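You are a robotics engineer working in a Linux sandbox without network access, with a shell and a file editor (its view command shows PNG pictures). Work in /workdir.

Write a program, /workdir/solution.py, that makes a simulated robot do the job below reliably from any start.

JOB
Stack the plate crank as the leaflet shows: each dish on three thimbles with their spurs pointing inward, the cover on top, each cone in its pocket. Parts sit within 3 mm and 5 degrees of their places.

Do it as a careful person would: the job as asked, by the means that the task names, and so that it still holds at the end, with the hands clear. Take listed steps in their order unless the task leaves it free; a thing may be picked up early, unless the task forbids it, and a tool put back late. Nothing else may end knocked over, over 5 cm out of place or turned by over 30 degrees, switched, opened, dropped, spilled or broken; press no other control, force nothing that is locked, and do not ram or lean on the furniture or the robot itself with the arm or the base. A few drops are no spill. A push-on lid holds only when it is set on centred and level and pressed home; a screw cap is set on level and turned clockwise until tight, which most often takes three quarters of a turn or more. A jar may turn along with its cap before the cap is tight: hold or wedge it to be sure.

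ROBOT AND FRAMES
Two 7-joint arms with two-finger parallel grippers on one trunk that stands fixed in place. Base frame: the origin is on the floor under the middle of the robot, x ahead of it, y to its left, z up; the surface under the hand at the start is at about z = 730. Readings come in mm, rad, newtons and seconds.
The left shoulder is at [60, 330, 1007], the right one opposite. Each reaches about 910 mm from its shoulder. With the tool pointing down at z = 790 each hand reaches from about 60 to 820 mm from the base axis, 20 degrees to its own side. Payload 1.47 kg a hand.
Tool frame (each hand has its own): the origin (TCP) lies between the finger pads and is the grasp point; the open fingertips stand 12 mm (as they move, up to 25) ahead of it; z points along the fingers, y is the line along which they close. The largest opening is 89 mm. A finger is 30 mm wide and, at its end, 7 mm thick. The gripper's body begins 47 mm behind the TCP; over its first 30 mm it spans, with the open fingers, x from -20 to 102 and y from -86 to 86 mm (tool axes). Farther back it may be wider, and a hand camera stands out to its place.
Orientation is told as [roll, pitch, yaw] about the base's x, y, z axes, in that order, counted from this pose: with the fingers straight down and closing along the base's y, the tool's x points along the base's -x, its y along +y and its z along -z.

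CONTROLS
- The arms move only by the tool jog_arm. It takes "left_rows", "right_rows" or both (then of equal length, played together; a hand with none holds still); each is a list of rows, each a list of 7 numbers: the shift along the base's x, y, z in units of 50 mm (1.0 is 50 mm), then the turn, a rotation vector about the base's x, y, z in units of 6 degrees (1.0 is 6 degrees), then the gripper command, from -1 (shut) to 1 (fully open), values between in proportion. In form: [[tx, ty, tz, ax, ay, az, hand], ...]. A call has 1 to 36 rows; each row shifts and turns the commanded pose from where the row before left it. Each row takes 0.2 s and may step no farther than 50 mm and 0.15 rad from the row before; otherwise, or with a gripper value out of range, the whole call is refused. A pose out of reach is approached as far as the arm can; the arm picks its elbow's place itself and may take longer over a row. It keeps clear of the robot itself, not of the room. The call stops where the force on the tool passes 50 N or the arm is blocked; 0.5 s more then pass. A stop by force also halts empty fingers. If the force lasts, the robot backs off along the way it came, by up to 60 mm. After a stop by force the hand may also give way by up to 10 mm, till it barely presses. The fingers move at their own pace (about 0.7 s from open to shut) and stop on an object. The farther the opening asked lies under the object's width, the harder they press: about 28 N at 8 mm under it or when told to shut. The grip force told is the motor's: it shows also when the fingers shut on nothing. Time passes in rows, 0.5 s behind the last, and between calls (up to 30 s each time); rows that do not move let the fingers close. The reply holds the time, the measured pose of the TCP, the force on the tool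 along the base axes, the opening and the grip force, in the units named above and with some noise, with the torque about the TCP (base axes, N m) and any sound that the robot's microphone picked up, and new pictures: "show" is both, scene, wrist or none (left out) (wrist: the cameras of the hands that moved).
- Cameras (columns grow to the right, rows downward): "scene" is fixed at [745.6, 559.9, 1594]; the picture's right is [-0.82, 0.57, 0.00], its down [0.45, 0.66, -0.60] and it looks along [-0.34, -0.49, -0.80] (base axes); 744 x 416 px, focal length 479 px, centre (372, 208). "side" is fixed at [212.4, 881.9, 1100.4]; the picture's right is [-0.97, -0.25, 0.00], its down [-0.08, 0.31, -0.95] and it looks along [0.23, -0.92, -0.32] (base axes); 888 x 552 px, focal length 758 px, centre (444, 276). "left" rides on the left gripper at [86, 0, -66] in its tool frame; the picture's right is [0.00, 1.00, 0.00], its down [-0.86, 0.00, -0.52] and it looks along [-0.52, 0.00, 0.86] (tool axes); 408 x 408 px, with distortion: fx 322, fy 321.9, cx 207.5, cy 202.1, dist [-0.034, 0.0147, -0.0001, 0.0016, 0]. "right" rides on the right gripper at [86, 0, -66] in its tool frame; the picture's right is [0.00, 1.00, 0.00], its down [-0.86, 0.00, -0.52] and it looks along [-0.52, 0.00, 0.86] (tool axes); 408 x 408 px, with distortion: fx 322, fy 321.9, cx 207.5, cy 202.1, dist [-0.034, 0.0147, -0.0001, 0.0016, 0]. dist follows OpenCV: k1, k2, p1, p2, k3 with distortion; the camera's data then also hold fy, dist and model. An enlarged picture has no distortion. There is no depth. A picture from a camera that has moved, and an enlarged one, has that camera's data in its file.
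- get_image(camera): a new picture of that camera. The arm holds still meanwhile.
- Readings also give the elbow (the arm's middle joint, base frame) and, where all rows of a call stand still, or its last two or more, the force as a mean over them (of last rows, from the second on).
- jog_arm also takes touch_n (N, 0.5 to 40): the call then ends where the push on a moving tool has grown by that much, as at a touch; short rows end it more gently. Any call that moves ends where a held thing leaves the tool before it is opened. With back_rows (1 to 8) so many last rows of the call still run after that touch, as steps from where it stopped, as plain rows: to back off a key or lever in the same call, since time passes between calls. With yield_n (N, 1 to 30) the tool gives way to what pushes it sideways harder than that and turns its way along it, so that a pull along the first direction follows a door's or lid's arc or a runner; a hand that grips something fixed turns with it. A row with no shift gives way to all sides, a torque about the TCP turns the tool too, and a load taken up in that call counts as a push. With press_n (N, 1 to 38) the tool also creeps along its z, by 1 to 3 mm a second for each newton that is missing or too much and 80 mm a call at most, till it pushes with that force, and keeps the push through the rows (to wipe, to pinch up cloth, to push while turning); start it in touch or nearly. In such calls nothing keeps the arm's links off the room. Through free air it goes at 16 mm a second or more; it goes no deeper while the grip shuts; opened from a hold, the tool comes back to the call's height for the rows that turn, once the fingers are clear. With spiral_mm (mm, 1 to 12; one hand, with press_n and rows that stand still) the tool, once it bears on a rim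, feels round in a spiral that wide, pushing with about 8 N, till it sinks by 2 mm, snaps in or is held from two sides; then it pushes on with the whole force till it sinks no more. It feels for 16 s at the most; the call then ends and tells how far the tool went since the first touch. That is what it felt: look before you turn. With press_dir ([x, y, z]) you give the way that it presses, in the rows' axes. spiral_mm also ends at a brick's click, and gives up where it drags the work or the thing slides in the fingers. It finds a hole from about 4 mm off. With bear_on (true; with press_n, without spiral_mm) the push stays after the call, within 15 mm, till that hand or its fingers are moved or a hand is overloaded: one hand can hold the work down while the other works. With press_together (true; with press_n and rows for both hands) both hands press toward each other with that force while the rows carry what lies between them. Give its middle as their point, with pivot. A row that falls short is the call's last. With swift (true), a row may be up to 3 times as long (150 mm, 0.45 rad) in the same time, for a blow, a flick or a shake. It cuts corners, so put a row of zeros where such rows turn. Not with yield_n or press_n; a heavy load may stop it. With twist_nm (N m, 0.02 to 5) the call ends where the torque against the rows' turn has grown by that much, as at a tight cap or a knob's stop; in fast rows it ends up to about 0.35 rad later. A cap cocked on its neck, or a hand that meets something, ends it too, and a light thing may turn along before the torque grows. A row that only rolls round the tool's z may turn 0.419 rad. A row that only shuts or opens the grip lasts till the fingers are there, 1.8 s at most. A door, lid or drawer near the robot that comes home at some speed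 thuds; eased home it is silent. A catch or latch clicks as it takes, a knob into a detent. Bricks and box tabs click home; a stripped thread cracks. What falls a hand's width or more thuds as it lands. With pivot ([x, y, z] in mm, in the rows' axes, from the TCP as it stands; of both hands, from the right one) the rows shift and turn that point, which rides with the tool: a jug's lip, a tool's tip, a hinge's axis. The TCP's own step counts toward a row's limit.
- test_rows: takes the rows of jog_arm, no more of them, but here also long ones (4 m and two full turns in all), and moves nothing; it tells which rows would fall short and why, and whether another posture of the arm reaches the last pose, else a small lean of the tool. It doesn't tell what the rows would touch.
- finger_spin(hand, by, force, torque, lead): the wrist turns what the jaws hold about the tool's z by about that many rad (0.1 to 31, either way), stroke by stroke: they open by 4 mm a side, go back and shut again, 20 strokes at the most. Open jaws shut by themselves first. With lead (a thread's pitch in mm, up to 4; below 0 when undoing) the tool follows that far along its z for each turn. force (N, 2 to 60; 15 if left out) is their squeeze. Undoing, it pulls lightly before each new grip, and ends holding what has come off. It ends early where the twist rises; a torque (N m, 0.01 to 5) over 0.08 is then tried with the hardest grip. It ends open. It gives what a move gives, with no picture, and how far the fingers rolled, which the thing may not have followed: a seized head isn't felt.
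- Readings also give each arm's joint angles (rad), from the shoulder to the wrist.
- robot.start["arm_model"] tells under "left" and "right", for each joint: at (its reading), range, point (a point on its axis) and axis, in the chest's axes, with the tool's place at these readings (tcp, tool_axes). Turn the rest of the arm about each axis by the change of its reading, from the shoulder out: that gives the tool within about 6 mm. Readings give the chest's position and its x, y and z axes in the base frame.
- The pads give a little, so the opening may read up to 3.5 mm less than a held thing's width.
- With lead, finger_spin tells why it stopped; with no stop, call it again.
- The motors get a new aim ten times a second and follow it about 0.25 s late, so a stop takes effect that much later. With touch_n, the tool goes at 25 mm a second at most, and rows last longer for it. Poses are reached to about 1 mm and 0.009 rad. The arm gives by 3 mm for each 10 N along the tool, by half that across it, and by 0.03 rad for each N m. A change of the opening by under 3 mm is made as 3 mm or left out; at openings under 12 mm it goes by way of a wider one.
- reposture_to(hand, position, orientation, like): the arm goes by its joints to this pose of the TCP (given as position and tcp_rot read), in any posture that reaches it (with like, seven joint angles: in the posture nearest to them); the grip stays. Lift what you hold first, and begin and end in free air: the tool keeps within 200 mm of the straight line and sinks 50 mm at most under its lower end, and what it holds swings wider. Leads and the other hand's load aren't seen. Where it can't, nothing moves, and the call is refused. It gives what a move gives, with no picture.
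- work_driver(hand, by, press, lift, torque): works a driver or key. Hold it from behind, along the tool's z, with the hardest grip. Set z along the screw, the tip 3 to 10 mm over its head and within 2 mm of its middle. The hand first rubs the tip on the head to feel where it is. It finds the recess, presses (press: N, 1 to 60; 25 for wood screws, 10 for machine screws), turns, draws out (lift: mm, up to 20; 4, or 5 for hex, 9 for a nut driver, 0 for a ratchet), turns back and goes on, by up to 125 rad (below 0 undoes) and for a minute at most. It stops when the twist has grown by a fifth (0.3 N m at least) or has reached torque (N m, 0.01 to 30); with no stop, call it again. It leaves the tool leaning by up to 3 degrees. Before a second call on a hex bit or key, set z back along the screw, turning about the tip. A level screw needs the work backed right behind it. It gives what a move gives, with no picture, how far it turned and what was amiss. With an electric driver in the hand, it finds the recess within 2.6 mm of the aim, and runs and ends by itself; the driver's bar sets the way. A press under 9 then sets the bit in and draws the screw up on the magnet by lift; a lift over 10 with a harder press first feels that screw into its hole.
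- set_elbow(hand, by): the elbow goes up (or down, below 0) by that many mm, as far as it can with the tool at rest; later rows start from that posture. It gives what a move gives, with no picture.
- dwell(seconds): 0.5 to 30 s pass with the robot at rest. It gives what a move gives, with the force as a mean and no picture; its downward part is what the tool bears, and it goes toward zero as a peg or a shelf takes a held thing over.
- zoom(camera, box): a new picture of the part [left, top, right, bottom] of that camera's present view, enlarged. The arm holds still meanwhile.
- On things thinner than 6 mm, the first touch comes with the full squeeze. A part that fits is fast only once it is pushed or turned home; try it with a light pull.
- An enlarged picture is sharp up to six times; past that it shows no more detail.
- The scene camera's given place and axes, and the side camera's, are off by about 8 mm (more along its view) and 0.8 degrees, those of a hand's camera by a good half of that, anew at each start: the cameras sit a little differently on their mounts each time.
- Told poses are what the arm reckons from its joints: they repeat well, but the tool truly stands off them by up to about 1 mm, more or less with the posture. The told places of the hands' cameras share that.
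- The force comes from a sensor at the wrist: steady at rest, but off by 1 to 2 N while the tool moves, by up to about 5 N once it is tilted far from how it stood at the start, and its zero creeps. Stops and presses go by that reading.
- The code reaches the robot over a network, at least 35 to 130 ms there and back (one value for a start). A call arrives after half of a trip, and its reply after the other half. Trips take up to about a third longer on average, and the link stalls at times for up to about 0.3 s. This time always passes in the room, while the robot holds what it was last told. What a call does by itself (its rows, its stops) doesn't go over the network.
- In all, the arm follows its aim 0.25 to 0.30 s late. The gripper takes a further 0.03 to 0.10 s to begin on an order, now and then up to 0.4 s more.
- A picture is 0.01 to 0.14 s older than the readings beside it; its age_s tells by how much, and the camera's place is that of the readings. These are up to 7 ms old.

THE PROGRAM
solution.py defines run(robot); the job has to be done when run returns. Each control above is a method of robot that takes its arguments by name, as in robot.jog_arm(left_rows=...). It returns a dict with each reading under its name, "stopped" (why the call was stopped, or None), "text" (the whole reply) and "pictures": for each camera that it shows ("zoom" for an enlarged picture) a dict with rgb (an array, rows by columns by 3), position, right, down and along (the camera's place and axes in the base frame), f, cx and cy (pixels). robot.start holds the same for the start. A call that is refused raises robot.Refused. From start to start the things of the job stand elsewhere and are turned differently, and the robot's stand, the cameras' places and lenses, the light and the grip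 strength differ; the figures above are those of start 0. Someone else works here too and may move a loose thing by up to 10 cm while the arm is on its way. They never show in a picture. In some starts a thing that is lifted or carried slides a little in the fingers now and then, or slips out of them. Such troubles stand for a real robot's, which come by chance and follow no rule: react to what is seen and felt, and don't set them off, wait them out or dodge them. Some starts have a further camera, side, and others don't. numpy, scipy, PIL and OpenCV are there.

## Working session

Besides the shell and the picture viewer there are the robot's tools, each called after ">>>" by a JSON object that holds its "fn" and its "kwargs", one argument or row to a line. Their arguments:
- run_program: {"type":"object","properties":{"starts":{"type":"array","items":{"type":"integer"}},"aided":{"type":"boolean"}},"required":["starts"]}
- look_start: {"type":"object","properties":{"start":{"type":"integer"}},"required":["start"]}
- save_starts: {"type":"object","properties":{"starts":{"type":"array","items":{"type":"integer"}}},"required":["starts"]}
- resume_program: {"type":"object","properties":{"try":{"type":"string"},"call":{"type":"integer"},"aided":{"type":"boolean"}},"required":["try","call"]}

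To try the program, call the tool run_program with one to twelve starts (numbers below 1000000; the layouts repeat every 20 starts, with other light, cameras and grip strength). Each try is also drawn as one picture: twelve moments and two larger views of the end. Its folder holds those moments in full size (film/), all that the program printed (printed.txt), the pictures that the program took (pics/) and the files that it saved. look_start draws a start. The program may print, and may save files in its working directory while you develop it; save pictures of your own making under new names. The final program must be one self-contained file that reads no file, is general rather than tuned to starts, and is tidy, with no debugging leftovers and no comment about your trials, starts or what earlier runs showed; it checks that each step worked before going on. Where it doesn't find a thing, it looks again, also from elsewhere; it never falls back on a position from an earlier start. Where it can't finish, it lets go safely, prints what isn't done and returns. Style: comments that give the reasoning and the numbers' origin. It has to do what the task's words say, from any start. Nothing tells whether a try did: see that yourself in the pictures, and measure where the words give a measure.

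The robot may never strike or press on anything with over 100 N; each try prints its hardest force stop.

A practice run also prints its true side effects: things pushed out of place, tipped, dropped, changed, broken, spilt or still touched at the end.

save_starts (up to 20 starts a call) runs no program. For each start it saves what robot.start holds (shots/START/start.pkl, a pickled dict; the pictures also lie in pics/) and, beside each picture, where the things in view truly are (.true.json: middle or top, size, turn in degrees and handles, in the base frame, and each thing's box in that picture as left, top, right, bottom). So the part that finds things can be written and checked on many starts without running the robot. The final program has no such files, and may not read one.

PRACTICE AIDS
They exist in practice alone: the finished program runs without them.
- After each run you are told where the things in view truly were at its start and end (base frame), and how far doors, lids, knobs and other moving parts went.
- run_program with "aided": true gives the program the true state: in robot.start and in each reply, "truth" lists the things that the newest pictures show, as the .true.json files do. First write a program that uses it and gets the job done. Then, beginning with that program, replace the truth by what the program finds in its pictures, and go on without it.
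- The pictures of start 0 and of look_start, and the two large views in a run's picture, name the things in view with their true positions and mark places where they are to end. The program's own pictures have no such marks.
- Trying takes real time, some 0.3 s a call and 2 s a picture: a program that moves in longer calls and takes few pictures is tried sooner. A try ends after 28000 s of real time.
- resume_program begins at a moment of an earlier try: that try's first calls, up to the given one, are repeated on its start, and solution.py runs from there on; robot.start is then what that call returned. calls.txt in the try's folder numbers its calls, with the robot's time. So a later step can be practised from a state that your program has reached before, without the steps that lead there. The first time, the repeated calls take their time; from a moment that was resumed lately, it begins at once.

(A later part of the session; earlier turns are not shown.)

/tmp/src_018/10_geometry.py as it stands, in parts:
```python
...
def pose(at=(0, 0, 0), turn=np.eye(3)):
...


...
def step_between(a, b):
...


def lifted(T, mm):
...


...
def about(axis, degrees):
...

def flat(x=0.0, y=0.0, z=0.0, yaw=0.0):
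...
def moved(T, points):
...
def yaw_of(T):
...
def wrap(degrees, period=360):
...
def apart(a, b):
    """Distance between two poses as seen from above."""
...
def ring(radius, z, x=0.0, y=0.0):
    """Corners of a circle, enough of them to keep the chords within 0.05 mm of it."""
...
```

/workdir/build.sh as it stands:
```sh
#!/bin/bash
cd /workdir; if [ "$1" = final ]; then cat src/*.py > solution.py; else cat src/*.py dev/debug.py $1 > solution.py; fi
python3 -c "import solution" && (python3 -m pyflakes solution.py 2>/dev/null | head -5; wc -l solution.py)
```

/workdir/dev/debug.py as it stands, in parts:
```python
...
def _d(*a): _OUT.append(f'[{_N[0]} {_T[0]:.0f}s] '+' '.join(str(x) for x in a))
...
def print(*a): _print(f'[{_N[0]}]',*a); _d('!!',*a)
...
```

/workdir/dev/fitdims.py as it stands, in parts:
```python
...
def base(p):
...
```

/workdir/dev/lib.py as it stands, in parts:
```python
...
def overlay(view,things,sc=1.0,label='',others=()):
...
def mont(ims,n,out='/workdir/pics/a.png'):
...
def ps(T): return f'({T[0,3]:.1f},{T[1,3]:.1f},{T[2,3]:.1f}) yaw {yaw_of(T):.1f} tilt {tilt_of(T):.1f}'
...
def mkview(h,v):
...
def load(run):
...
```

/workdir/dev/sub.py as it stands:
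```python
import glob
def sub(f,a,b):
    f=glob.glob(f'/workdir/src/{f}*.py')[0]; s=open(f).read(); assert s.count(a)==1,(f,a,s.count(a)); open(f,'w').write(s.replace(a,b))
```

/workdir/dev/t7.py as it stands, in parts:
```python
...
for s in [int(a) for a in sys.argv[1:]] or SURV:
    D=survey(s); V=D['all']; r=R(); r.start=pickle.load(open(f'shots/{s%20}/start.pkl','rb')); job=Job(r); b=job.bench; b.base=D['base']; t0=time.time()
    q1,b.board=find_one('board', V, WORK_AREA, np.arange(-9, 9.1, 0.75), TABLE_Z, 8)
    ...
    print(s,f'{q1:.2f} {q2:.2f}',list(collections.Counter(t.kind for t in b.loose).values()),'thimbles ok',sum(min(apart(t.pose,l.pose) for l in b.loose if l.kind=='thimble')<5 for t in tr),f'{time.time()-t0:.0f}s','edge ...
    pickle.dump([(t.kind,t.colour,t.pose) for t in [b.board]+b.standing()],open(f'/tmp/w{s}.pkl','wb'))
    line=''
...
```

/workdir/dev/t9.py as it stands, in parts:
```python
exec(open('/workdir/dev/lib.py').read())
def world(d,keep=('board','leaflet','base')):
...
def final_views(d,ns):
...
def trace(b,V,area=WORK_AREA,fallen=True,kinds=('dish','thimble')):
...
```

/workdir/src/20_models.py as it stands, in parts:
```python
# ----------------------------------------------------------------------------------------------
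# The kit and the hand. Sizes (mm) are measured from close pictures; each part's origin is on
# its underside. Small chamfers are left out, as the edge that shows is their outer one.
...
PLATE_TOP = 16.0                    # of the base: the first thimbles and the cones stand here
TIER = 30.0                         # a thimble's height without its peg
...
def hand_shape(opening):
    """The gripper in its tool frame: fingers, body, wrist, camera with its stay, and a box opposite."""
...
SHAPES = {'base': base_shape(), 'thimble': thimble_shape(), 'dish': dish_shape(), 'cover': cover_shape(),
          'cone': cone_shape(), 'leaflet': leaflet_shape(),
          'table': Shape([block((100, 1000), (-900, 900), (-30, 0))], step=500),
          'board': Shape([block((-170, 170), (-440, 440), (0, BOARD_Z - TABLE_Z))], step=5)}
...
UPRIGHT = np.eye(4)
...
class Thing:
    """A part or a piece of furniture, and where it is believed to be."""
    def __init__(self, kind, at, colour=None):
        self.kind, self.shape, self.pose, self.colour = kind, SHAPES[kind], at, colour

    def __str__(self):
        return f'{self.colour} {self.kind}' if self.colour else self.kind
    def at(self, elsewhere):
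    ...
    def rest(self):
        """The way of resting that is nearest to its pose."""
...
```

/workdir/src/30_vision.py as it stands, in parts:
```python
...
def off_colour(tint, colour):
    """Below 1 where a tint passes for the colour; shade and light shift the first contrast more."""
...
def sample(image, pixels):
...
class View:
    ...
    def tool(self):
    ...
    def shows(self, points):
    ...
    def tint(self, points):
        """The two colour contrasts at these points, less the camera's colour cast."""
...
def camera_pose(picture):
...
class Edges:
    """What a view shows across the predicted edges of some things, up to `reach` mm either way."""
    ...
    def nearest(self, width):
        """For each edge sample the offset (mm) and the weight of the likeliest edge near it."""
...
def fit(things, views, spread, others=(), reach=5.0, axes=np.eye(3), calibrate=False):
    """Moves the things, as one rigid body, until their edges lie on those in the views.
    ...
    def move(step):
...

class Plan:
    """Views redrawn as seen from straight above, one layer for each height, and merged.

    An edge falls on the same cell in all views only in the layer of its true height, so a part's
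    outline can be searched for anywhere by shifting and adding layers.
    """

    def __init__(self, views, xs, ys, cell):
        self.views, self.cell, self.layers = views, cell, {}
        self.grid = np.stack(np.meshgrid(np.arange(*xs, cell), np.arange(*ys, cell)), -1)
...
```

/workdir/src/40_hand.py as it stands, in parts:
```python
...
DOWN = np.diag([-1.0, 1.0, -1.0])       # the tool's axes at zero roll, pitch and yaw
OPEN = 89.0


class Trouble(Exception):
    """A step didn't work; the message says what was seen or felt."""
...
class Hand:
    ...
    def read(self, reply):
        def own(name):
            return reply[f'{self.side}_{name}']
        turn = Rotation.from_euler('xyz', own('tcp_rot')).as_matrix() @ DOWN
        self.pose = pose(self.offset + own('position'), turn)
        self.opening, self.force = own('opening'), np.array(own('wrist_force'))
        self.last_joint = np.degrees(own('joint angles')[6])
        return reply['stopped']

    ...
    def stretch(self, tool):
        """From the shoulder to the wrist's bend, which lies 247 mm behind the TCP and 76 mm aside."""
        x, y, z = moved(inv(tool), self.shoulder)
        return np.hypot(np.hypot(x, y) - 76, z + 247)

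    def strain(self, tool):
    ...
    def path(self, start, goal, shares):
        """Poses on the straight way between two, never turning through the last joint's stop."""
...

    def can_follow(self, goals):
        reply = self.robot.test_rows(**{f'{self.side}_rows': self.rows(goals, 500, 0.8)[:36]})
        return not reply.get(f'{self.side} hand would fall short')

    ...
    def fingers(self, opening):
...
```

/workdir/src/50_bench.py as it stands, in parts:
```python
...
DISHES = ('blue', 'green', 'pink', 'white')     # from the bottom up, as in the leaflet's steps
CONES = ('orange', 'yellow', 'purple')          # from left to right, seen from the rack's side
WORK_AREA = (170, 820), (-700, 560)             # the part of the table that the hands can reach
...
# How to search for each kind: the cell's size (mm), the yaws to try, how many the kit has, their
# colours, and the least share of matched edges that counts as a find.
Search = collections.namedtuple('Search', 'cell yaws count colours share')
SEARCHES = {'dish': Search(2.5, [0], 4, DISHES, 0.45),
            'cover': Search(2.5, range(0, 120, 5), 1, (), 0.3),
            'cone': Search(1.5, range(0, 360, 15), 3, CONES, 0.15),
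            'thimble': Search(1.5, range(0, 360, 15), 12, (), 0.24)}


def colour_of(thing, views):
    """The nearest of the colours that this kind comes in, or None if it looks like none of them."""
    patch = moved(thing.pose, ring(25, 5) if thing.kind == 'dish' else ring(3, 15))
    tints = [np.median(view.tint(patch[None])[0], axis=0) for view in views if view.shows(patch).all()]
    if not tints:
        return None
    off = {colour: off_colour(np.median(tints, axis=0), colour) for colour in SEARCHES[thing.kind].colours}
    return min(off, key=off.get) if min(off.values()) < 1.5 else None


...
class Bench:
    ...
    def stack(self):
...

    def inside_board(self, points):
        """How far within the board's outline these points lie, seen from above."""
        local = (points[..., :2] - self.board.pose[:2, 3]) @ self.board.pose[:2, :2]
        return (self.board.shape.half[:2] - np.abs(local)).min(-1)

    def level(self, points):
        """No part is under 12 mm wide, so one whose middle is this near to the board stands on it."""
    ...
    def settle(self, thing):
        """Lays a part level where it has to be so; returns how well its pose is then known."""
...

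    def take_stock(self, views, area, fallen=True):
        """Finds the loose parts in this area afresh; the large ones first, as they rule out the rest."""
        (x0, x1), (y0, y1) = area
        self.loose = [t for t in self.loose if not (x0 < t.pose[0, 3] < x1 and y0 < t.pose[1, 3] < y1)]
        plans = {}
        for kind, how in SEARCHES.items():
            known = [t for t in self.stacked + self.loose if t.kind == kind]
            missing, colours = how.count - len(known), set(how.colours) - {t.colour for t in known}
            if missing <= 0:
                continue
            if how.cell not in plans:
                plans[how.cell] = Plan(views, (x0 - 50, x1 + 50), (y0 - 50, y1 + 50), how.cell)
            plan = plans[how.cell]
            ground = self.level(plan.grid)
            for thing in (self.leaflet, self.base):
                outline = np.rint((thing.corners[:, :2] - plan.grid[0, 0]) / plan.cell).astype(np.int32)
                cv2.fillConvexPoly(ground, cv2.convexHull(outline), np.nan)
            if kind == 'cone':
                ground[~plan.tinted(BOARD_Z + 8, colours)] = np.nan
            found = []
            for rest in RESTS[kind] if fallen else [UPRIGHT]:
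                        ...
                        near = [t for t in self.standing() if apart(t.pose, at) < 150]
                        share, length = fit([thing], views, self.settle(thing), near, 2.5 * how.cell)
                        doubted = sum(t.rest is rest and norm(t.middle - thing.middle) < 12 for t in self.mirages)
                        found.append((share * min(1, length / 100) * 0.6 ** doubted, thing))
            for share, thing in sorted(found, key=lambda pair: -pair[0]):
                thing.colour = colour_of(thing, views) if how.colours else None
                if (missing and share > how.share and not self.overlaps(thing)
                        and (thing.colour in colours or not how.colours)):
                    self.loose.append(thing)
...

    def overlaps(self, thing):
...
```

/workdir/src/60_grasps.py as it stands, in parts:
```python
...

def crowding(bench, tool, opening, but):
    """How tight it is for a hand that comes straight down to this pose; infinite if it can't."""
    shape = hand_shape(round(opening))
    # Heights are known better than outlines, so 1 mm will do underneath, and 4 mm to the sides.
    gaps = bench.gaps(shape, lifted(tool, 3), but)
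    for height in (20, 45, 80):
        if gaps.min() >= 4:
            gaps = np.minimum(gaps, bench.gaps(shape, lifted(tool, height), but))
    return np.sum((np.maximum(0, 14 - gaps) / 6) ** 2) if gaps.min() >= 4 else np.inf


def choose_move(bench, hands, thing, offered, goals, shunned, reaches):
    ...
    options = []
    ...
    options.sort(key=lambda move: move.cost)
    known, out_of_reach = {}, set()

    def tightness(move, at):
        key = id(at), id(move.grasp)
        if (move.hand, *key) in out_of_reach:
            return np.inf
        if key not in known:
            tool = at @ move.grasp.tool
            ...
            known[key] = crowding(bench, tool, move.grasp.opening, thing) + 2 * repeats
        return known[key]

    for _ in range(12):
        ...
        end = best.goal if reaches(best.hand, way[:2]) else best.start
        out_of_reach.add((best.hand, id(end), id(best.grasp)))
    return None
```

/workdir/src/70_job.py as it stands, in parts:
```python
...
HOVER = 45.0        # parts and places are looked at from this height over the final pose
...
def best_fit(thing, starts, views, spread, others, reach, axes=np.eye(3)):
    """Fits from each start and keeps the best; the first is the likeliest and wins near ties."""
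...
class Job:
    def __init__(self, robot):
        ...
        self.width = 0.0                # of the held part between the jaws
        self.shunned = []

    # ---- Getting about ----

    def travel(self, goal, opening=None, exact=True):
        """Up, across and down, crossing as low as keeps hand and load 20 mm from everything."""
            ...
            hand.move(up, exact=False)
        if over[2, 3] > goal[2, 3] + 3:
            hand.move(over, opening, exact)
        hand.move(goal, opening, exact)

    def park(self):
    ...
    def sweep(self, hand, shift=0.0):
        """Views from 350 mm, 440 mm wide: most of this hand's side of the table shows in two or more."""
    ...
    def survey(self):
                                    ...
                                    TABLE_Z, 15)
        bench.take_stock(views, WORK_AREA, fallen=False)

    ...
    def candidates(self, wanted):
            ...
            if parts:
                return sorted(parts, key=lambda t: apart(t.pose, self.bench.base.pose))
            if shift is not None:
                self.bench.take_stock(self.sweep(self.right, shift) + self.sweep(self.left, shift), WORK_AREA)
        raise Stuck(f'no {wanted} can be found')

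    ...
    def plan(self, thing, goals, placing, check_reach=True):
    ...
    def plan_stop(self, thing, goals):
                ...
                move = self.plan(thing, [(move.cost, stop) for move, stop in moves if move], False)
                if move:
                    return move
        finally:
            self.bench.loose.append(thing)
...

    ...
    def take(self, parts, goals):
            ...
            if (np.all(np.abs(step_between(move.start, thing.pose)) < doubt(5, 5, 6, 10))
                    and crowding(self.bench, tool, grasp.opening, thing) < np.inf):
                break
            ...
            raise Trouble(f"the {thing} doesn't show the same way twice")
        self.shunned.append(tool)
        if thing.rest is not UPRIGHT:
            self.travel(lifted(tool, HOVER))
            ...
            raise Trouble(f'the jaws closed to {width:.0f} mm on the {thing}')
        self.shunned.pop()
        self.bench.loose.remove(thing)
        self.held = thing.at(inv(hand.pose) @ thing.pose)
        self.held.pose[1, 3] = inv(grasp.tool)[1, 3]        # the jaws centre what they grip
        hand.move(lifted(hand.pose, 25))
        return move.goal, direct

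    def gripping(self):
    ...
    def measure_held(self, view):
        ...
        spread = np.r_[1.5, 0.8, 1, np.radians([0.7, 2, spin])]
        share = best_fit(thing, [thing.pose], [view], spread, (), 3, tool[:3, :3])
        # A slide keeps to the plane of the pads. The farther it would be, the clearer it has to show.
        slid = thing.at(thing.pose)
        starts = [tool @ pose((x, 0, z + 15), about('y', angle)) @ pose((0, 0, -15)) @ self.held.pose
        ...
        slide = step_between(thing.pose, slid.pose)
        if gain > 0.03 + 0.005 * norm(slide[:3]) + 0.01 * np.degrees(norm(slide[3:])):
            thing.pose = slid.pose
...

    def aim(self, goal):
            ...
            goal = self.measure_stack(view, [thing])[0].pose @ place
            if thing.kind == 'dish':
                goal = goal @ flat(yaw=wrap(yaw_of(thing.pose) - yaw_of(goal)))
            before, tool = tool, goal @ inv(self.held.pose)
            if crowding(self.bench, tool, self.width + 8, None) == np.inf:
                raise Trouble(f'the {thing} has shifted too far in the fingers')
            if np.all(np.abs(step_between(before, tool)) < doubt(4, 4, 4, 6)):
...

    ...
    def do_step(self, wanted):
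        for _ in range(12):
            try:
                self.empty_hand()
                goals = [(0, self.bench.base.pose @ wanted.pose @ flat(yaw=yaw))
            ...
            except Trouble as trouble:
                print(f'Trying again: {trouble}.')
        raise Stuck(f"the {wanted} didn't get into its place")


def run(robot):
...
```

```bash
cd /workdir && cat > dev/t10.py <<'EOF'
__name__='x'; exec(open('/workdir/dev/t9.py').read())
d=load('019_start46'); ns=[0,1,2,3,4,5,11,12,13,14]; raw=[dict(d['views'][n]) for n in ns]
V=final_views(d,ns)
for v,r in zip(V,raw):
    h=v.hand; m=h.mount; h.mount=h.told_mount; h.mount_doubt=4; v.usable=mkview(h,dict(r,rgb=v.rgb)).usable; h.mount=m
    print(r['side'],r['opening'],r['offset'].round(1),h.offset.round(1),h.cast.round(2),v.shows(moved(flat(327,263,742),ring(25,5))).mean())
trace(world(d),V,fallen=False,kinds=['dish'])
t=Thing('dish',flat(327,263,742))
for v in V:
    p=moved(t.pose,ring(25,5))
    if v.shows(p).any(): k=np.median(v.tint(p[None])[0],0); print(k,{c:round(float(off_colour(k,c)),2) for c in DISHES})
mont([overlay(V[6],[t]),overlay(V[9],[t])],2)
EOF
python3 dev/t10.py
```

```text
right 88.8 [0. 0. 0.] [0.  0.  0.8] [-0.2   0.01] 0.0
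right 88.8 [0. 0. 0.] [0.  0.  0.8] [-0.2   0.01] 0.0
right 88.8 [0. 0. 0.] [0.  0.  0.8] [-0.2   0.01] 0.0
right 88.8 [0. 0. 0.] [0.  0.  0.8] [-0.2   0.01] 0.0
right 88.8 [0. 0. 0.] [0.  0.  0.8] [-0.2   0.01] 0.0
right 88.8 [0. 0. 0.] [0.  0.  0.8] [-0.2   0.01] 0.0
left 88.8 [0. 0. 0.] [-0.7  0.7  0.3] [-0.07  0.01] 0.9166666666666666
left 88.8 [0. 0. 0.] [-0.7  0.7  0.3] [-0.07  0.01] 0.0
left 88.8 [0. 0. 0.] [-0.7  0.7  0.3] [-0.07  0.01] 0.0
left 88.8 [0. 0. 0.] [-0.7  0.7  0.3] [-0.07  0.01] 0.7916666666666666
dish 0.85*(339,106,pink) 0.81*(589,43,green) 0.77(327,263,None) 0.66*(456,329,white) 0.17(241,-152,None) 0.17(238,-206,white) 0.16(245,-359,None) 0.15(236,138,white) 0.13(339,-570,white) 0.13(239,-305,white) 0.12(240,46,None) 0.11(422,-485,white) 0.11(540,121,white) 0.11(237,164,white) 0.11(206,81,white) 0.10(238,20,white)
[-0.61410826 -0.01792844] {'blue': 0.02, 'green': 2.29, 'pink': 3.0, 'white': 1.64}
[-0.57651251 -0.03383713] {'blue': 0.13, 'green': 2.3, 'pink': 2.88, 'white': 1.55}
```

```bash
cd /workdir && f(){ awk -F'[][ ]' -v a=$2 -v b=$3 '$2>=a && $2<=b' runs/019_start$1/debug.txt | grep -v "STOP.*as much" | cut -c1-${4:-170}; }; echo == 42; f 42 146 170; echo == 58; f 58 99 118; echo == 44; f 44 358 372;  f 44 407 425
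```

```text
== 42
[146 246s] plan thimble (410.5,-417.0,742.0) y-126.9 t0.1 right cost 0.2 to (402.3,-235.2,788.0) y59.8 t0.0 L0/0 w22 az60 lean0 at[ 0.  0. 37.] tw -53/104 0.1s
[149 249s]   sight v35 thimble q0.72 (410.2,-417.1,742.0) y-127.3 t0.0 d(-0.3,-0.1,0.0|-0.0,-0.0,-0.4) n18
[151 254s]   feel False d(0.1,-0.6,0.5|-0.2,-0.1,-0.1) [-0.1 -0.1 -0.3] 36.3
[152 255s]   fingers 0 22.1 [-0.3 -0.2 -0.2]
[156 263s]   measure_held v36 thimble q0.57 (402.3,-233.4,830.8) y55.9 t3.7 d(1.1,-0.3,2.6|0.1,-3.5,3.7) n1
[156 263s]   measure_held v36 thimble q0.61 (403.1,-234.3,828.7) y56.1 t2.1 d(-0.1,0.0,4.7|-0.1,-1.9,3.6) n27
[156 263s]   measure_stack v36 base q0.76 L821 (431.4,-185.0,741.8) y180.0 t0.0 d(-0.1,0.1,-0.2|0.0,-0.0,0.2)
[158 268s]   feel True d(0.4,0.8,5.4|-0.1,0.2,0.0) [-0.4 -0.2  0.2] 21.4
[158 268s] !! The thimble stopped 2.9 mm above its seat; aiming again.
[160 269s]   measure_held v37 thimble q0.65 (402.8,-234.9,831.8) y59.7 t0.6 d(-0.6,0.1,1.1|-0.0,0.5,0.2) n1
[160 269s]   measure_held v37 thimble q0.66 (403.1,-235.2,830.9) y59.9 t1.5 d(-1.1,0.3,1.9|-0.2,1.3,0.1) n27
[160 269s]   measure_stack v37 base q0.74 L758 (431.5,-185.2,741.9) y179.9 t0.0 d(0.1,-0.2,-0.1|-0.0,-0.0,0.1)
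[162 273s]   feel True d(0.4,0.5,4.0|-0.0,0.1,-0.2) [-0.7 -0.2  0.6] 21.4
[162 273s] !! The thimble stopped 1.5 mm above its seat; aiming again.
[164 274s]   measure_held v38 thimble q0.65 (402.5,-236.6,832.1) y60.3 t0.4 d(-0.4,0.1,0.6|-0.1,0.6,-0.2) n1
[164 274s]   measure_held v38 thimble q0.65 (402.7,-236.7,831.7) y60.4 t0.7 d(-0.6,0.1,1.0|-0.1,0.9,-0.3) n27
[164 274s]   measure_stack v38 base q0.76 L766 (431.5,-185.4,741.7) y179.9 t0.0 d(0.1,-0.4,-0.3|0.0,-0.0,0.1)
[166 279s]   feel True d(-0.1,-0.5,3.6|0.1,-0.2,-0.1) [-0.6  0.1  0.6] 21.4
[167 280s]   fingers 32 32.7 [-0.6 -0.3  0.3]
[169 281s]   measure_stack v39 base q0.81 L399 (431.3,-185.2,741.6) y180.0 t0.0 d(-0.2,-0.1,-0.4|0.0,-0.0,0.1)
[169 281s]   check v39 thimble q0.75 (402.6,-236.1,788.3) y60.4 t0.3 d(0.4,-0.6,0.6|-0.2,-0.2,0.4) n1
[170 281s] plan thimble (485.3,-417.3,742.0) y-139.8 t0.1 right cost 0.6 to (489.5,-185.2,788.0) y179.8 t0.0 L0/0 w22 az90 lean0 at[ 0.  0. 37.] tw -38/-109 0.1s
== 58
[101 172s]   sight v25 thimble q0.76 (398.3,117.4,742.6) y92.7 t0.1 d(0.4,-0.9,0.6|0.1,0.0,0.4) n18
[103 177s]   feel False d(-0.5,-0.1,-0.1|-0.1,-0.1,-0.0) [0.  0.6 0.4] 36.9
[104 178s]   fingers 0 22.0 [0.  0.5 0.3]
[108 184s]   measure_held v26 thimble q0.66 (502.7,67.2,803.0) y-60.7 t0.2 d(-0.5,0.2,0.2|-0.0,-0.2,0.5) n1
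[108 184s]   measure_held v26 thimble q0.66 (502.6,67.2,802.7) y-60.6 t0.3 d(-0.7,0.3,0.5|-0.0,-0.0,0.4) n27
[108 184s]   measure_stack v26 base q0.79 L432 (531.1,15.4,742.0) y179.8 t0.0 d(0.5,-0.8,0.0|-0.0,0.0,0.1)
[110 189s]   feel True d(0.4,0.8,8.4|0.1,0.0,0.0) [-0.2 -0.2  0.1] 22.0
[110 189s] !! The thimble stopped 5.9 mm above its seat; aiming again.
[112 190s]   measure_held v27 thimble q0.65 (502.0,66.3,803.2) y-60.1 t0.2 d(-0.1,0.0,0.2|-0.1,0.1,-0.0) n1
[112 190s]   measure_held v27 thimble q0.65 (502.0,66.3,803.1) y-60.1 t0.3 d(-0.2,0.0,0.3|-0.1,0.2,-0.1) n27
[112 190s]   measure_stack v27 base q0.79 L436 (531.2,15.5,742.2) y179.8 t0.0 d(0.6,-0.7,0.2|-0.0,0.0,0.2)
[114 195s]   feel True d(-0.1,0.2,2.2|0.1,-0.2,-0.1) [-0.6  0.3  0.6] 22.0
[115 196s]   fingers 32 32.9 [-0.6  0.2  0.2]
[117 198s]   measure_stack v28 base q0.77 L427 (531.0,15.4,742.1) y179.9 t0.0 d(0.4,-0.8,0.1|-0.0,0.0,0.2)
[117 198s]   check v28 thimble q0.70 (502.2,66.0,758.1) y-60.2 t0.3 d(0.1,0.3,0.0|0.2,0.2,-0.2) n1
== 44
[360 570s] plan orange cone (644.3,-411.3,742.3) y-147.4 t0.1 right cost 7.2 to (479.8,-177.4,758.0) y-68.9 t0.0 L8/8 w21 az17 lean-8 at[17.  3. 34.] tw -121/-69 0.7s
[363 576s]   sight v70 orange cone q0.83 (644.3,-410.5,741.8) y-147.3 t0.1 d(-0.1,0.9,-0.2|-0.0,-0.1,0.0) n18
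[365 580s]   feel False d(0.1,-0.1,-0.3|-0.2,0.2,0.2) [ 0.1 -0.1  0.6] 32.9
[366 581s]   fingers 0 21.1 [0.  0.  0.8]
[371 588s]   measure_held v71 orange cone q0.82 (479.5,-177.2,802.8) y-68.9 t0.8 d(-0.6,0.3,-0.2|0.1,-0.8,-0.0) n1
[371 588s]   measure_held v71 orange cone q0.85 (479.9,-177.5,802.5) y-69.7 t5.7 d(-0.0,0.2,0.0|-0.3,5.8,0.7) n27
[371 588s]   measure_stack v71 base q0.68 L1291 (489.4,-81.6,740.5) y-68.7 t0.0 d(-0.8,0.7,-1.5|-0.0,0.0,0.2)
[371 588s] !! Trying again: the orange cone has shifted too far in the fingers.
[410 656s]   feel True d(0.4,-0.3,6.0|0.0,-0.0,0.3) [0.3 0.3 0.7] 20.8
[411 658s]   fingers 31 30.7 [0.1 0.2 0.3]
[413 658s] plan orange cone (550.4,-284.6,742.0) y60.0 t0.0 right cost 4.3 to (479.8,-177.4,758.0) y-68.9 t0.0 L8/8 w21 az17 lean-8 at[17.  3. 34.] tw 70/-69 2.0s
[417 663s]   sight v76 orange cone q0.81 (550.9,-284.1,741.8) y60.4 t0.1 d(0.5,0.5,-0.2|-0.0,0.0,0.4) n18
[419 668s]   feel False d(0.1,-0.4,0.4|-0.1,0.1,-0.2) [ 0.2 -0.2  0.6] 30.7
[420 669s]   fingers 0 20.8 [-0.1  0.   0.5]
[425 676s]   measure_held v77 orange cone q0.83 (478.7,-177.7,803.5) y-69.0 t0.7 d(-0.9,0.3,-0.3|0.4,-0.7,-0.1) n1
[425 676s]   measure_held v77 orange cone q0.87 (479.2,-178.1,803.3) y-69.5 t5.7 d(-0.4,0.2,-0.2|-0.1,5.7,0.4) n27
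[425 676s]   measure_stack v77 base q0.68 L1321 (488.8,-81.6,740.5) y-68.7 t0.0 d(-1.4,0.7,-1.5|0.0,0.0,0.2)
```

```bash
cd /workdir && cat > dev/t11.py <<'EOF'
exec(open('/workdir/dev/lib.py').read())
ims=[]
for s in (38,22,23,31):
    b=[p for k,c,p in pickle.load(open(f'/tmp/w{s}.pkl','rb')) if k=='board'][0]
    st=pickle.load(open(f'shots/{s%20}/start.pkl','rb')); pic=st['pictures']['scene']; C=camera_pose(pic)
    X,Y=np.meshgrid(np.arange(600,-300,-2.5),np.arange(650,-900,-2.5),indexing='ij'); P=moved(inv(C)@b,np.stack([X,Y,0*X],-1))
    uv=pic['f']*P[...,:2]/P[...,2:]+(pic['cx']-.5,pic['cy']-.5); im=sample(np.asarray(pic['rgb']),uv).copy()
    for y in range(-800,601,100): cv2.line(im,(int((650-y)/2.5),0),(int((650-y)/2.5),360),(255,255,0) if y else (255,0,0),1) if y in(-800,-700,-600,0,500) else 0
    for x in (-220,300): cv2.line(im,(0,int((600-x)/2.5)),(620,int((600-x)/2.5)),(0,255,255),1)
    cv2.putText(im,f'{s} {ps(b)}',(4,14),0,.45,(255,255,0),1); ims.append(im)
mont(ims,2)
EOF
python3 dev/t11.py
```

```text
(no output)
```

View /workdir/pics/a.png

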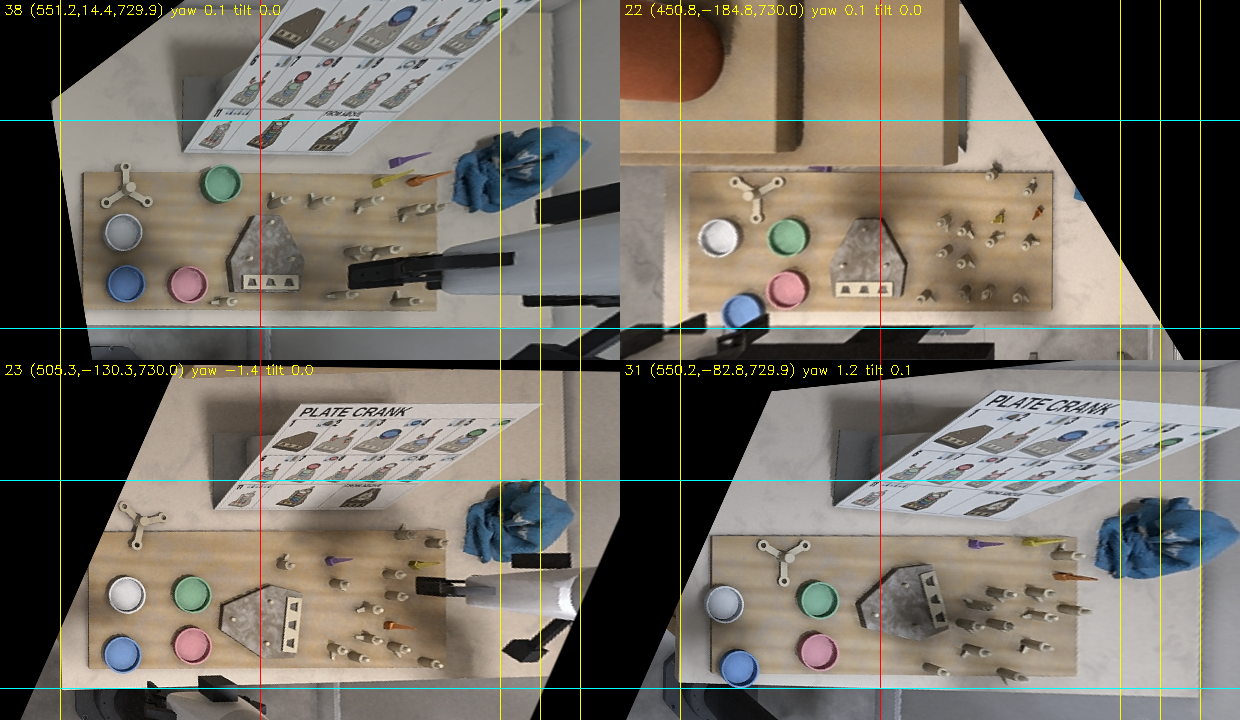

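```bash
cd /workdir && cat > /tmp/ed.py <<'EOF'
exec(open('dev/sub.py').read())
sub('30','''class Plan:
''','''def evenly_matched(thing, views, others):
    """The share of matched edges in the direction where it is least, so that a mere line counts little."""
    edges = [e for e in (Edges(view, [thing], others, 1.25) for view in views) if e.count]
    if not edges:
        return 0.0
    merits, lengths = np.hstack([(e.nearest(0.5)[1], e.lengths) for e in edges])
    across = np.hstack([np.arctan2(e.slope[:, 1], e.slope[:, 0]) for e in edges])
    weights = lengths[:, None] * np.cos(across[:, None] - np.radians(np.arange(0, 180, 30))) ** 4
    return (merits @ weights / weights.sum(0)).min() * min(1, lengths.sum() / 100)


class Plan:
''')
# elbow
sub('40','''        self.last_joint = np.degrees(own('joint angles')[6])
''','''        self.last_joint, self.elbow = np.degrees(own('joint angles')[6]), np.array(own('elbow'))
''')
sub('40','''    def can_follow(self, goals):
''','''    def raise_elbow(self):
        """Over many moves the elbow drifts sideways, toward the wall and the first joint's stop."""
        wrist, elbow = moved(self.pose, WRIST) - self.shoulder, self.elbow - self.shoulder
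        if abs(np.cross(wrist, elbow)[2]) > 60 * norm(wrist[:2]):
            self.read(self.robot.set_elbow(hand=self.side, by=400))
            self.aim = self.pose

    def can_follow(self, goals):
''')
sub('40',"OPEN = 89.0\n","OPEN = 89.0\nWRIST = (0, 0, -247)                    # in the tool frame; the wrist's bend lies 76 mm to one side of this\n")
sub('40','''        """From the shoulder to the wrist's bend, which lies 247 mm behind the TCP and 76 mm aside."""
        x, y, z = moved(inv(tool), self.shoulder)
        return np.hypot(np.hypot(x, y) - 76, z + 247)
''','''        """From the shoulder to the wrist's bend."""
        x, y, z = moved(inv(tool), self.shoulder) - WRIST
        return np.hypot(np.hypot(x, y) - 76, z)
''')
sub('70','''        if over[2, 3] > goal[2, 3] + 3:
            hand.move(over, opening, exact)
        hand.move(goal, opening, exact)
''','''        hand.raise_elbow()
        if over[2, 3] > goal[2, 3] + 3:
            hand.move(over, opening, exact)
            hand.raise_elbow()
        hand.move(goal, opening, exact)
''')
# stock
sub('50','''# colours, and the least share of matched edges that counts as a find.
Search = collections.namedtuple('Search', 'cell yaws count colours share')
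SEARCHES = {'dish': Search(2.5, [0], 4, DISHES, 0.45),
            'cover': Search(2.5, range(0, 120, 5), 1, (), 0.3),
            'cone': Search(1.5, range(0, 360, 15), 3, CONES, 0.15),
            'thimble': Search(1.5, range(0, 360, 15), 12, (), 0.24)}
''','''# colours, and the share of matched edges above which a find is sure; clutter stays below that.
Search = collections.namedtuple('Search', 'cell yaws count colours share')
SEARCHES = {'dish': Search(2.5, [0], 4, DISHES, 0.4),
            'cover': Search(2.5, range(0, 120, 5), 1, (), 0.3),
            'cone': Search(1.5, range(0, 360, 15), 3, CONES, 0.15),
            'thimble': Search(1.5, range(0, 360, 15), 12, (), 0.27)}
''')
sub('50','''    tints = [np.median(view.tint(patch[None])[0], axis=0) for view in views if view.shows(patch).all()]
    if not tints:
''','''    tints = np.vstack([view.tint(patch[None])[0][view.shows(patch)] for view in views])
    if not len(tints):
''')
sub('50','''    def inside_board(self, points):
        """How far within the board's outline these points lie, seen from above."""
        local = (points[..., :2] - self.board.pose[:2, 3]) @ self.board.pose[:2, :2]
        return (self.board.shape.half[:2] - np.abs(local)).min(-1)
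''','''    def inside_board(self, points, far=0.0, right=0.0):
        """How far within the board's outline, widened on these two sides, the points lie."""
        local = (points[..., :2] - self.board.pose[:2, 3]) @ self.board.pose[:2, :2]
        half = self.board.shape.half[:2]
        return np.minimum(half + (far, 0) - local, half + (0, right) + local).min(-1)
''')
sub('50','''    def take_stock(self, views, area, fallen=True):
        """Finds the loose parts in this area afresh; the large ones first, as they rule out the rest."""
''','''    def take_stock(self, views, area, fallen=True, leniency=1.0):
        """Finds the loose parts in this area afresh; the large ones first, as they rule out the rest."""
''')
sub('50','''            known = [t for t in self.stacked + self.loose if t.kind == kind]
''','''            known = [t for t in self.stacked + self.loose if t.kind == kind and (t.sure or t.colour)]
''')
sub('50','''            ground = self.level(plan.grid)
''','''            # The table ends 45 mm before the board and 70 mm left of it.
            ground = np.where(self.inside_board(plan.grid, 115, 115) > -35, self.level(plan.grid), np.nan)
''')
sub('50','''                        share, length = fit([thing], views, self.settle(thing), near, 2.5 * how.cell)
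''','''                        fit([thing], views, self.settle(thing), near, 2.5 * how.cell)
''')
sub('50',"found.append((share * min(1, length / 100) * 0.6 ** doubted, thing))","found.append((evenly_matched(thing, views, near) * 0.6 ** doubted, thing))")
sub('50','''                thing.colour = colour_of(thing, views) if how.colours else None
                if (missing and share > how.share and not self.overlaps(thing)
''','''                thing.colour, thing.sure = colour_of(thing, views) if how.colours else None, share > how.share
                if (missing and share > leniency * how.share and not self.overlaps(thing)
''')
sub('20','''        self.kind, self.shape, self.pose, self.colour = kind, SHAPES[kind], at, colour
''','''        self.kind, self.shape, self.pose, self.colour = kind, SHAPES[kind], at, colour
        self.sure = True                # that it is there at all
''')
sub('70',"bench.take_stock(views, WORK_AREA, fallen=False)","bench.take_stock(views, WORK_AREA, fallen=False, leniency=0.65)")
sub('70','''                self.bench.take_stock(self.sweep(self.right, shift) + self.sweep(self.left, shift), WORK_AREA)
''','''                views = self.sweep(self.right, shift) + self.sweep(self.left, shift)
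                self.bench.take_stock(views, WORK_AREA, leniency=0.65)
''')
sub('70','''                return sorted(parts, key=lambda t: apart(t.pose, self.bench.base.pose))
''','''                return sorted(parts, key=lambda t: (not t.sure, apart(t.pose, self.bench.base.pose)))
''')
# crowding and reach
sub('60','''def crowding(bench, tool, opening, but):
    """How tight it is for a hand that comes straight down to this pose; infinite if it can't."""
    shape = hand_shape(round(opening))
    # Heights are known better than outlines, so 1 mm will do underneath, and 4 mm to the sides.
    gaps = bench.gaps(shape, lifted(tool, 3), but)
    for height in (20, 45, 80):
        if gaps.min() >= 4:
            gaps = np.minimum(gaps, bench.gaps(shape, lifted(tool, height), but))
    return np.sum((np.maximum(0, 14 - gaps) / 6) ** 2) if gaps.min() >= 4 else np.inf
''','''def crowding(bench, tool, opening, but, room=4.0):
    """How tight it is for a hand that comes straight down to this pose; infinite if it can't."""
    if bench.inside_board(moved(tool, WRIST)) < -170:       # the wall is 300 mm from the board
        return np.inf
    shape = hand_shape(round(opening))
    # Heights are known better than outlines, so 3 mm less room will do underneath.
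    gaps = bench.gaps(shape, lifted(tool, 3), but)
    for height in (20, 45, 80):
        if gaps.min() >= room:
            gaps = np.minimum(gaps, bench.gaps(shape, lifted(tool, height), but))
    return np.sum((np.maximum(0, 14 - gaps) / 6) ** 2) if gaps.min() >= room else np.inf
''')
sub('60','''        if (move.hand, *key) in out_of_reach:
            return np.inf
''','''        if key in out_of_reach[move.hand]:
            return np.inf
''')
sub('60',"known, out_of_reach = {}, set()","known, out_of_reach = {}, collections.defaultdict(set)")
sub('60',"        return known[key]\n","        # Where an arm has fallen short, the like poses will mostly be out of its reach as well.\n        return known[key] + 0.3 * len(out_of_reach[move.hand])\n")
sub('60',"out_of_reach.add((best.hand, id(end), id(best.grasp)))","out_of_reach[best.hand].add((id(end), id(best.grasp)))")
sub('60',"for _ in range(12):","for _ in range(20):")
sub('70','''                if move:
                    return move
        finally:''','''                if move and self.plan(thing.at(move.goal), onward, rest is UPRIGHT):
                    return move
        finally:''')
sub('70',"crowding(self.bench, tool, grasp.opening, thing) < np.inf):","crowding(self.bench, tool, grasp.opening, thing, 3) < np.inf):")
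sub('70','''            if crowding(self.bench, tool, self.width + 8, None) == np.inf:
''','''            if crowding(self.bench, self.bench.base.pose @ place @ inv(self.held.pose), self.width + 8, None, 1.5) == np.inf:
''')
sub('70','''            if thing.kind == 'dish':
                goal = goal @ flat(yaw=wrap(yaw_of(thing.pose) - yaw_of(goal)))
''','')
sub('70','''        self.shunned = []
''','''        self.attempt = None             # the tool pose that is being tried
        self.shunned = []               # those that have failed in this step
''')
sub('70',"        self.shunned.append(tool)\n","        self.attempt = tool\n")
sub('70',"        self.shunned.pop()\n","")
sub('70','''        hand.move(lifted(hand.pose, 25))
        return move.goal, direct
''','''        self.attempt = None
        hand.move(lifted(hand.pose, 25))
        self.attempt = move.goal @ grasp.tool
        return move.goal, direct
''')
sub('70','''        for _ in range(12):
            try:
''','''        self.shunned = []
        for _ in range(12):
            self.attempt = None
            try:
''')
sub('70','''                print(f'Trying again: {trouble}.')
''','''                print(f'Trying again: {trouble}.')
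                if self.attempt is not None:
                    self.shunned.append(self.attempt)
''')
sub('70','''        share = best_fit(thing, [thing.pose], [view], spread, (), 3, tool[:3, :3])
''','''        share = best_fit(thing, [thing.pose], [view], spread, (), 3, tool[:3, :3])
        strayed = norm(step_between(self.held.pose, inv(tool) @ thing.pose)[:5] / spread[:5]) > 2.5
''')
sub('70',"if gain > 0.03 + 0.005 * norm(slide[:3]) + 0.01 * np.degrees(norm(slide[3:])):","if gain > 0.03 * (not strayed) + 0.005 * norm(slide[:3]) + 0.01 * np.degrees(norm(slide[3:])):")
EOF
python3 /tmp/ed.py && ./build.sh && grep -n "def aim" -A22 src/70_job.py
```

```text
1535 solution.py
303:    def aim(self, goal):
304-        """From above the goal, measures part and stack in one view; returns the goal and the tool's pose."""
305-        hand = self.hand
306-        place = inv(self.bench.base.pose) @ goal
307-        tool = goal @ inv(self.held.pose)
308-        for _ in range(4):
309-            above = lifted(tool, HOVER)
310-            if apart(above, hand.pose) < 25:
311-                hand.move(above)
312-            else:
313-                self.travel(above)
314-            view = hand.look(np.vstack([moved(hand.pose, self.held.corners), self.held.at(goal).corners]), 22)
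315-            thing = self.measure_held(view)
316-            goal = self.measure_stack(view, [thing])[0].pose @ place
317-            before, tool = tool, goal @ inv(self.held.pose)
318-            if crowding(self.bench, self.bench.base.pose @ place @ inv(self.held.pose), self.width + 8, None, 1.5) == np.inf:
319-                raise Trouble(f'the {thing} has shifted too far in the fingers')
320-            if np.all(np.abs(step_between(before, tool)) < doubt(4, 4, 4, 6)):
321-                return goal, tool
322-        raise Trouble(f'the {self.held} keeps shifting in the fingers')
323-
324-    def put(self, goal):
325-        """Lowers the held part till it is felt to rest at the right height, and lets go."""
```

```bash
cd /workdir && python3 - <<'EOF'
exec(open('dev/sub.py').read())
sub('70','''            if crowding(self.bench, self.bench.base.pose @ place @ inv(self.held.pose), self.width + 8, None, 1.5) == np.inf:
''','''            on_bench = self.bench.base.pose @ place @ inv(self.held.pose)
            if crowding(self.bench, on_bench, self.width + 8, None, 1.5) == np.inf:
''')
EOF
cat > dev/faults.py <<'EOF'

# ======== development only: provoked faults ========
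_all=list(leaflet_steps())
FAULTS=[]
def leaflet_steps():
    for k,f in PLAN:
        FAULTS[:]=[]; t=_all[k]
        if t.kind=='cover': t=t.at(flat(z=PLATE_TOP+TIER))
        t.faults=list(f); yield t
_ds=Job.do_step
def _do(job,w): FAULTS[:]=w.faults; _d('#### step',w,w.faults); return _ds(job,w)
Job.do_step=_do
_put=Job.put
def _fput(job,goal):
    if not FAULTS: return _put(job,goal)
    f=FAULTS.pop(0); h=job.hand
    if f[0]=='drop':   # ('drop', share of the way, extra tilt)
        tool=lifted(goal@inv(job.held.pose),HOVER); a=lifted(h.pose,tool[2,3]-h.pose[2,3]+10); h.move(a)
        mid=h.path(h.aim,lifted(tool,10),[f[1]])[0]; mid=mid@pose(turn=about('y',f[2])); h.move(mid,exact=False); h.fingers(job.width+20); h.fingers(0); raise Trouble('dropped on purpose')
    if f[0]=='misset':
        return _put(job,goal@flat(f[1],0,0,f[2]))
Job.put=_fput
EOF
cat > /tmp/plan.py <<'EOF'
PLAN=[(0,[('drop',.3,30)]),(1,[('misset',0,10)]),(2,[('drop',.2,-25)]),(3,[('drop',.3,15)]),(16,[('drop',.2,15)]),(17,[('drop',.4,25)]),(18,[('drop',.4,-25)]),(19,[('drop',.5,20)])]
EOF
./build.sh "dev/faults.py /tmp/plan.py"
```

```text
1559 solution.py
```

>>> {"fn": "run_program", "kwargs": {
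  "starts": [5],
  "aided": true
}}

```text
start 5: the program ran to its end; ended at 947 s after 538 calls; force stops 0; side effects: none; picture: runs/022_start5/film.png
truly, at the start (base frame, mm): crank base middle [366.0, -85.0, 754.0], turned -90.0 degrees; kiln thimble middle [415.0, -220.0, 761.0], turned 8.0 degrees; kiln thimble middle [353.0, -251.0, 761.0], turned 132.0 degrees; kiln thimble middle [486.0, -217.0, 761.0], turned -135.0 degrees; glazed dish middle [257.0, 261.0, 750.0], turned -89.0 degrees; kiln thimble middle [292.0, -297.0, 761.0], turned 115.0 degrees; kiln thimble middle [375.0, -316.0, 761.0], turned 90.0 degrees; kiln thimble middle [438.0, -308.0, 761.0], turned 63.0 degrees; glazed dish middle [415.0, 105.0, 750.0], turned -90.0 degrees; kiln thimble middle [277.0, -393.0, 761.0], turned 117.0 degrees; kiln thimble middle [463.0, -443.0, 761.0], turned 130.0 degrees; kiln thimble middle [549.0, -381.0, 761.0], turned -22.0 degrees; glazed dish middle [301.0, 98.0, 750.0], turned -173.0 degrees; kiln thimble middle [239.0, -479.0, 761.0], turned -122.0 degrees; kiln thimble middle [353.0, -440.0, 761.0], turned -52.0 degrees; kiln thimble middle [439.0, -376.0, 761.0], turned 165.0 degrees
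truly, at the end (base frame, mm): crank base middle [364.0, -93.0, 754.0], turned -88.0 degrees; kiln thimble middle [356.0, -135.0, 777.0], turned -28.0 degrees; kiln thimble middle [319.0, -202.0, 750.0], turned 79.0 degrees; kiln thimble middle [427.0, -91.0, 777.0], turned 92.0 degrees; glazed dish middle [378.0, -92.0, 775.0], turned -42.0 degrees; kiln thimble middle [353.0, -51.0, 777.0], turned -148.0 degrees; kiln thimble middle [375.0, -316.0, 761.0], turned 90.0 degrees; kiln thimble middle [438.0, -308.0, 761.0], turned 62.0 degrees; glazed dish middle [415.0, 105.0, 750.0], turned -90.0 degrees; kiln thimble middle [277.0, -393.0, 761.0], turned 117.0 degrees; kiln thimble middle [463.0, -443.0, 761.0], turned 130.0 degrees; kiln thimble middle [549.0, -381.0, 761.0], turned -22.0 degrees; glazed dish middle [301.0, 98.0, 750.0], turned -173.0 degrees; kiln thimble middle [239.0, -479.0, 761.0], turned -122.0 degrees; kiln thimble middle [353.0, -440.0, 761.0], turned -52.0 degrees; kiln thimble middle [438.0, -377.0, 761.0], turned 163.0 degrees
[83] Trying again: dropped on purpose.
[124] Trying again: the thimble sits 0.3 mm and 9.5 degrees off its place (edges matched: 82%).
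[154] Trying again: dropped on purpose.
[181] Trying again: the thimble sits 0.5 mm and 5.3 degrees off its place (edges matched: 72%).
[210] Trying again: dropped on purpose.
[225] Trying again: the jaws closed to 0 mm on the blue dish.
[236] Trying again: the blue dish isn't where it was seen.
[268] Trying again: dropped on purpose.
[305] Trying again: dropped on purpose.
[325] Trying again: the right hand ended 2 mm from its goal (stopped in row 2 (right hand): the held thing left the tool; the commanded pose is now the measured one).
[369] The orange cone stopped 2.7 mm above its seat; aiming again.
[374] The orange cone stopped 2.3 mm above its seat; aiming again.
[379] The orange cone stopped 2.8 mm above its seat; aiming again.
[379] Trying again: the orange cone won't go home.
[424] Trying again: dropped on purpose.
[485] Trying again: dropped on purpose.
[526] The purple cone stopped 8.7 mm above its seat; aiming again.
[536] The crank is stacked.
```

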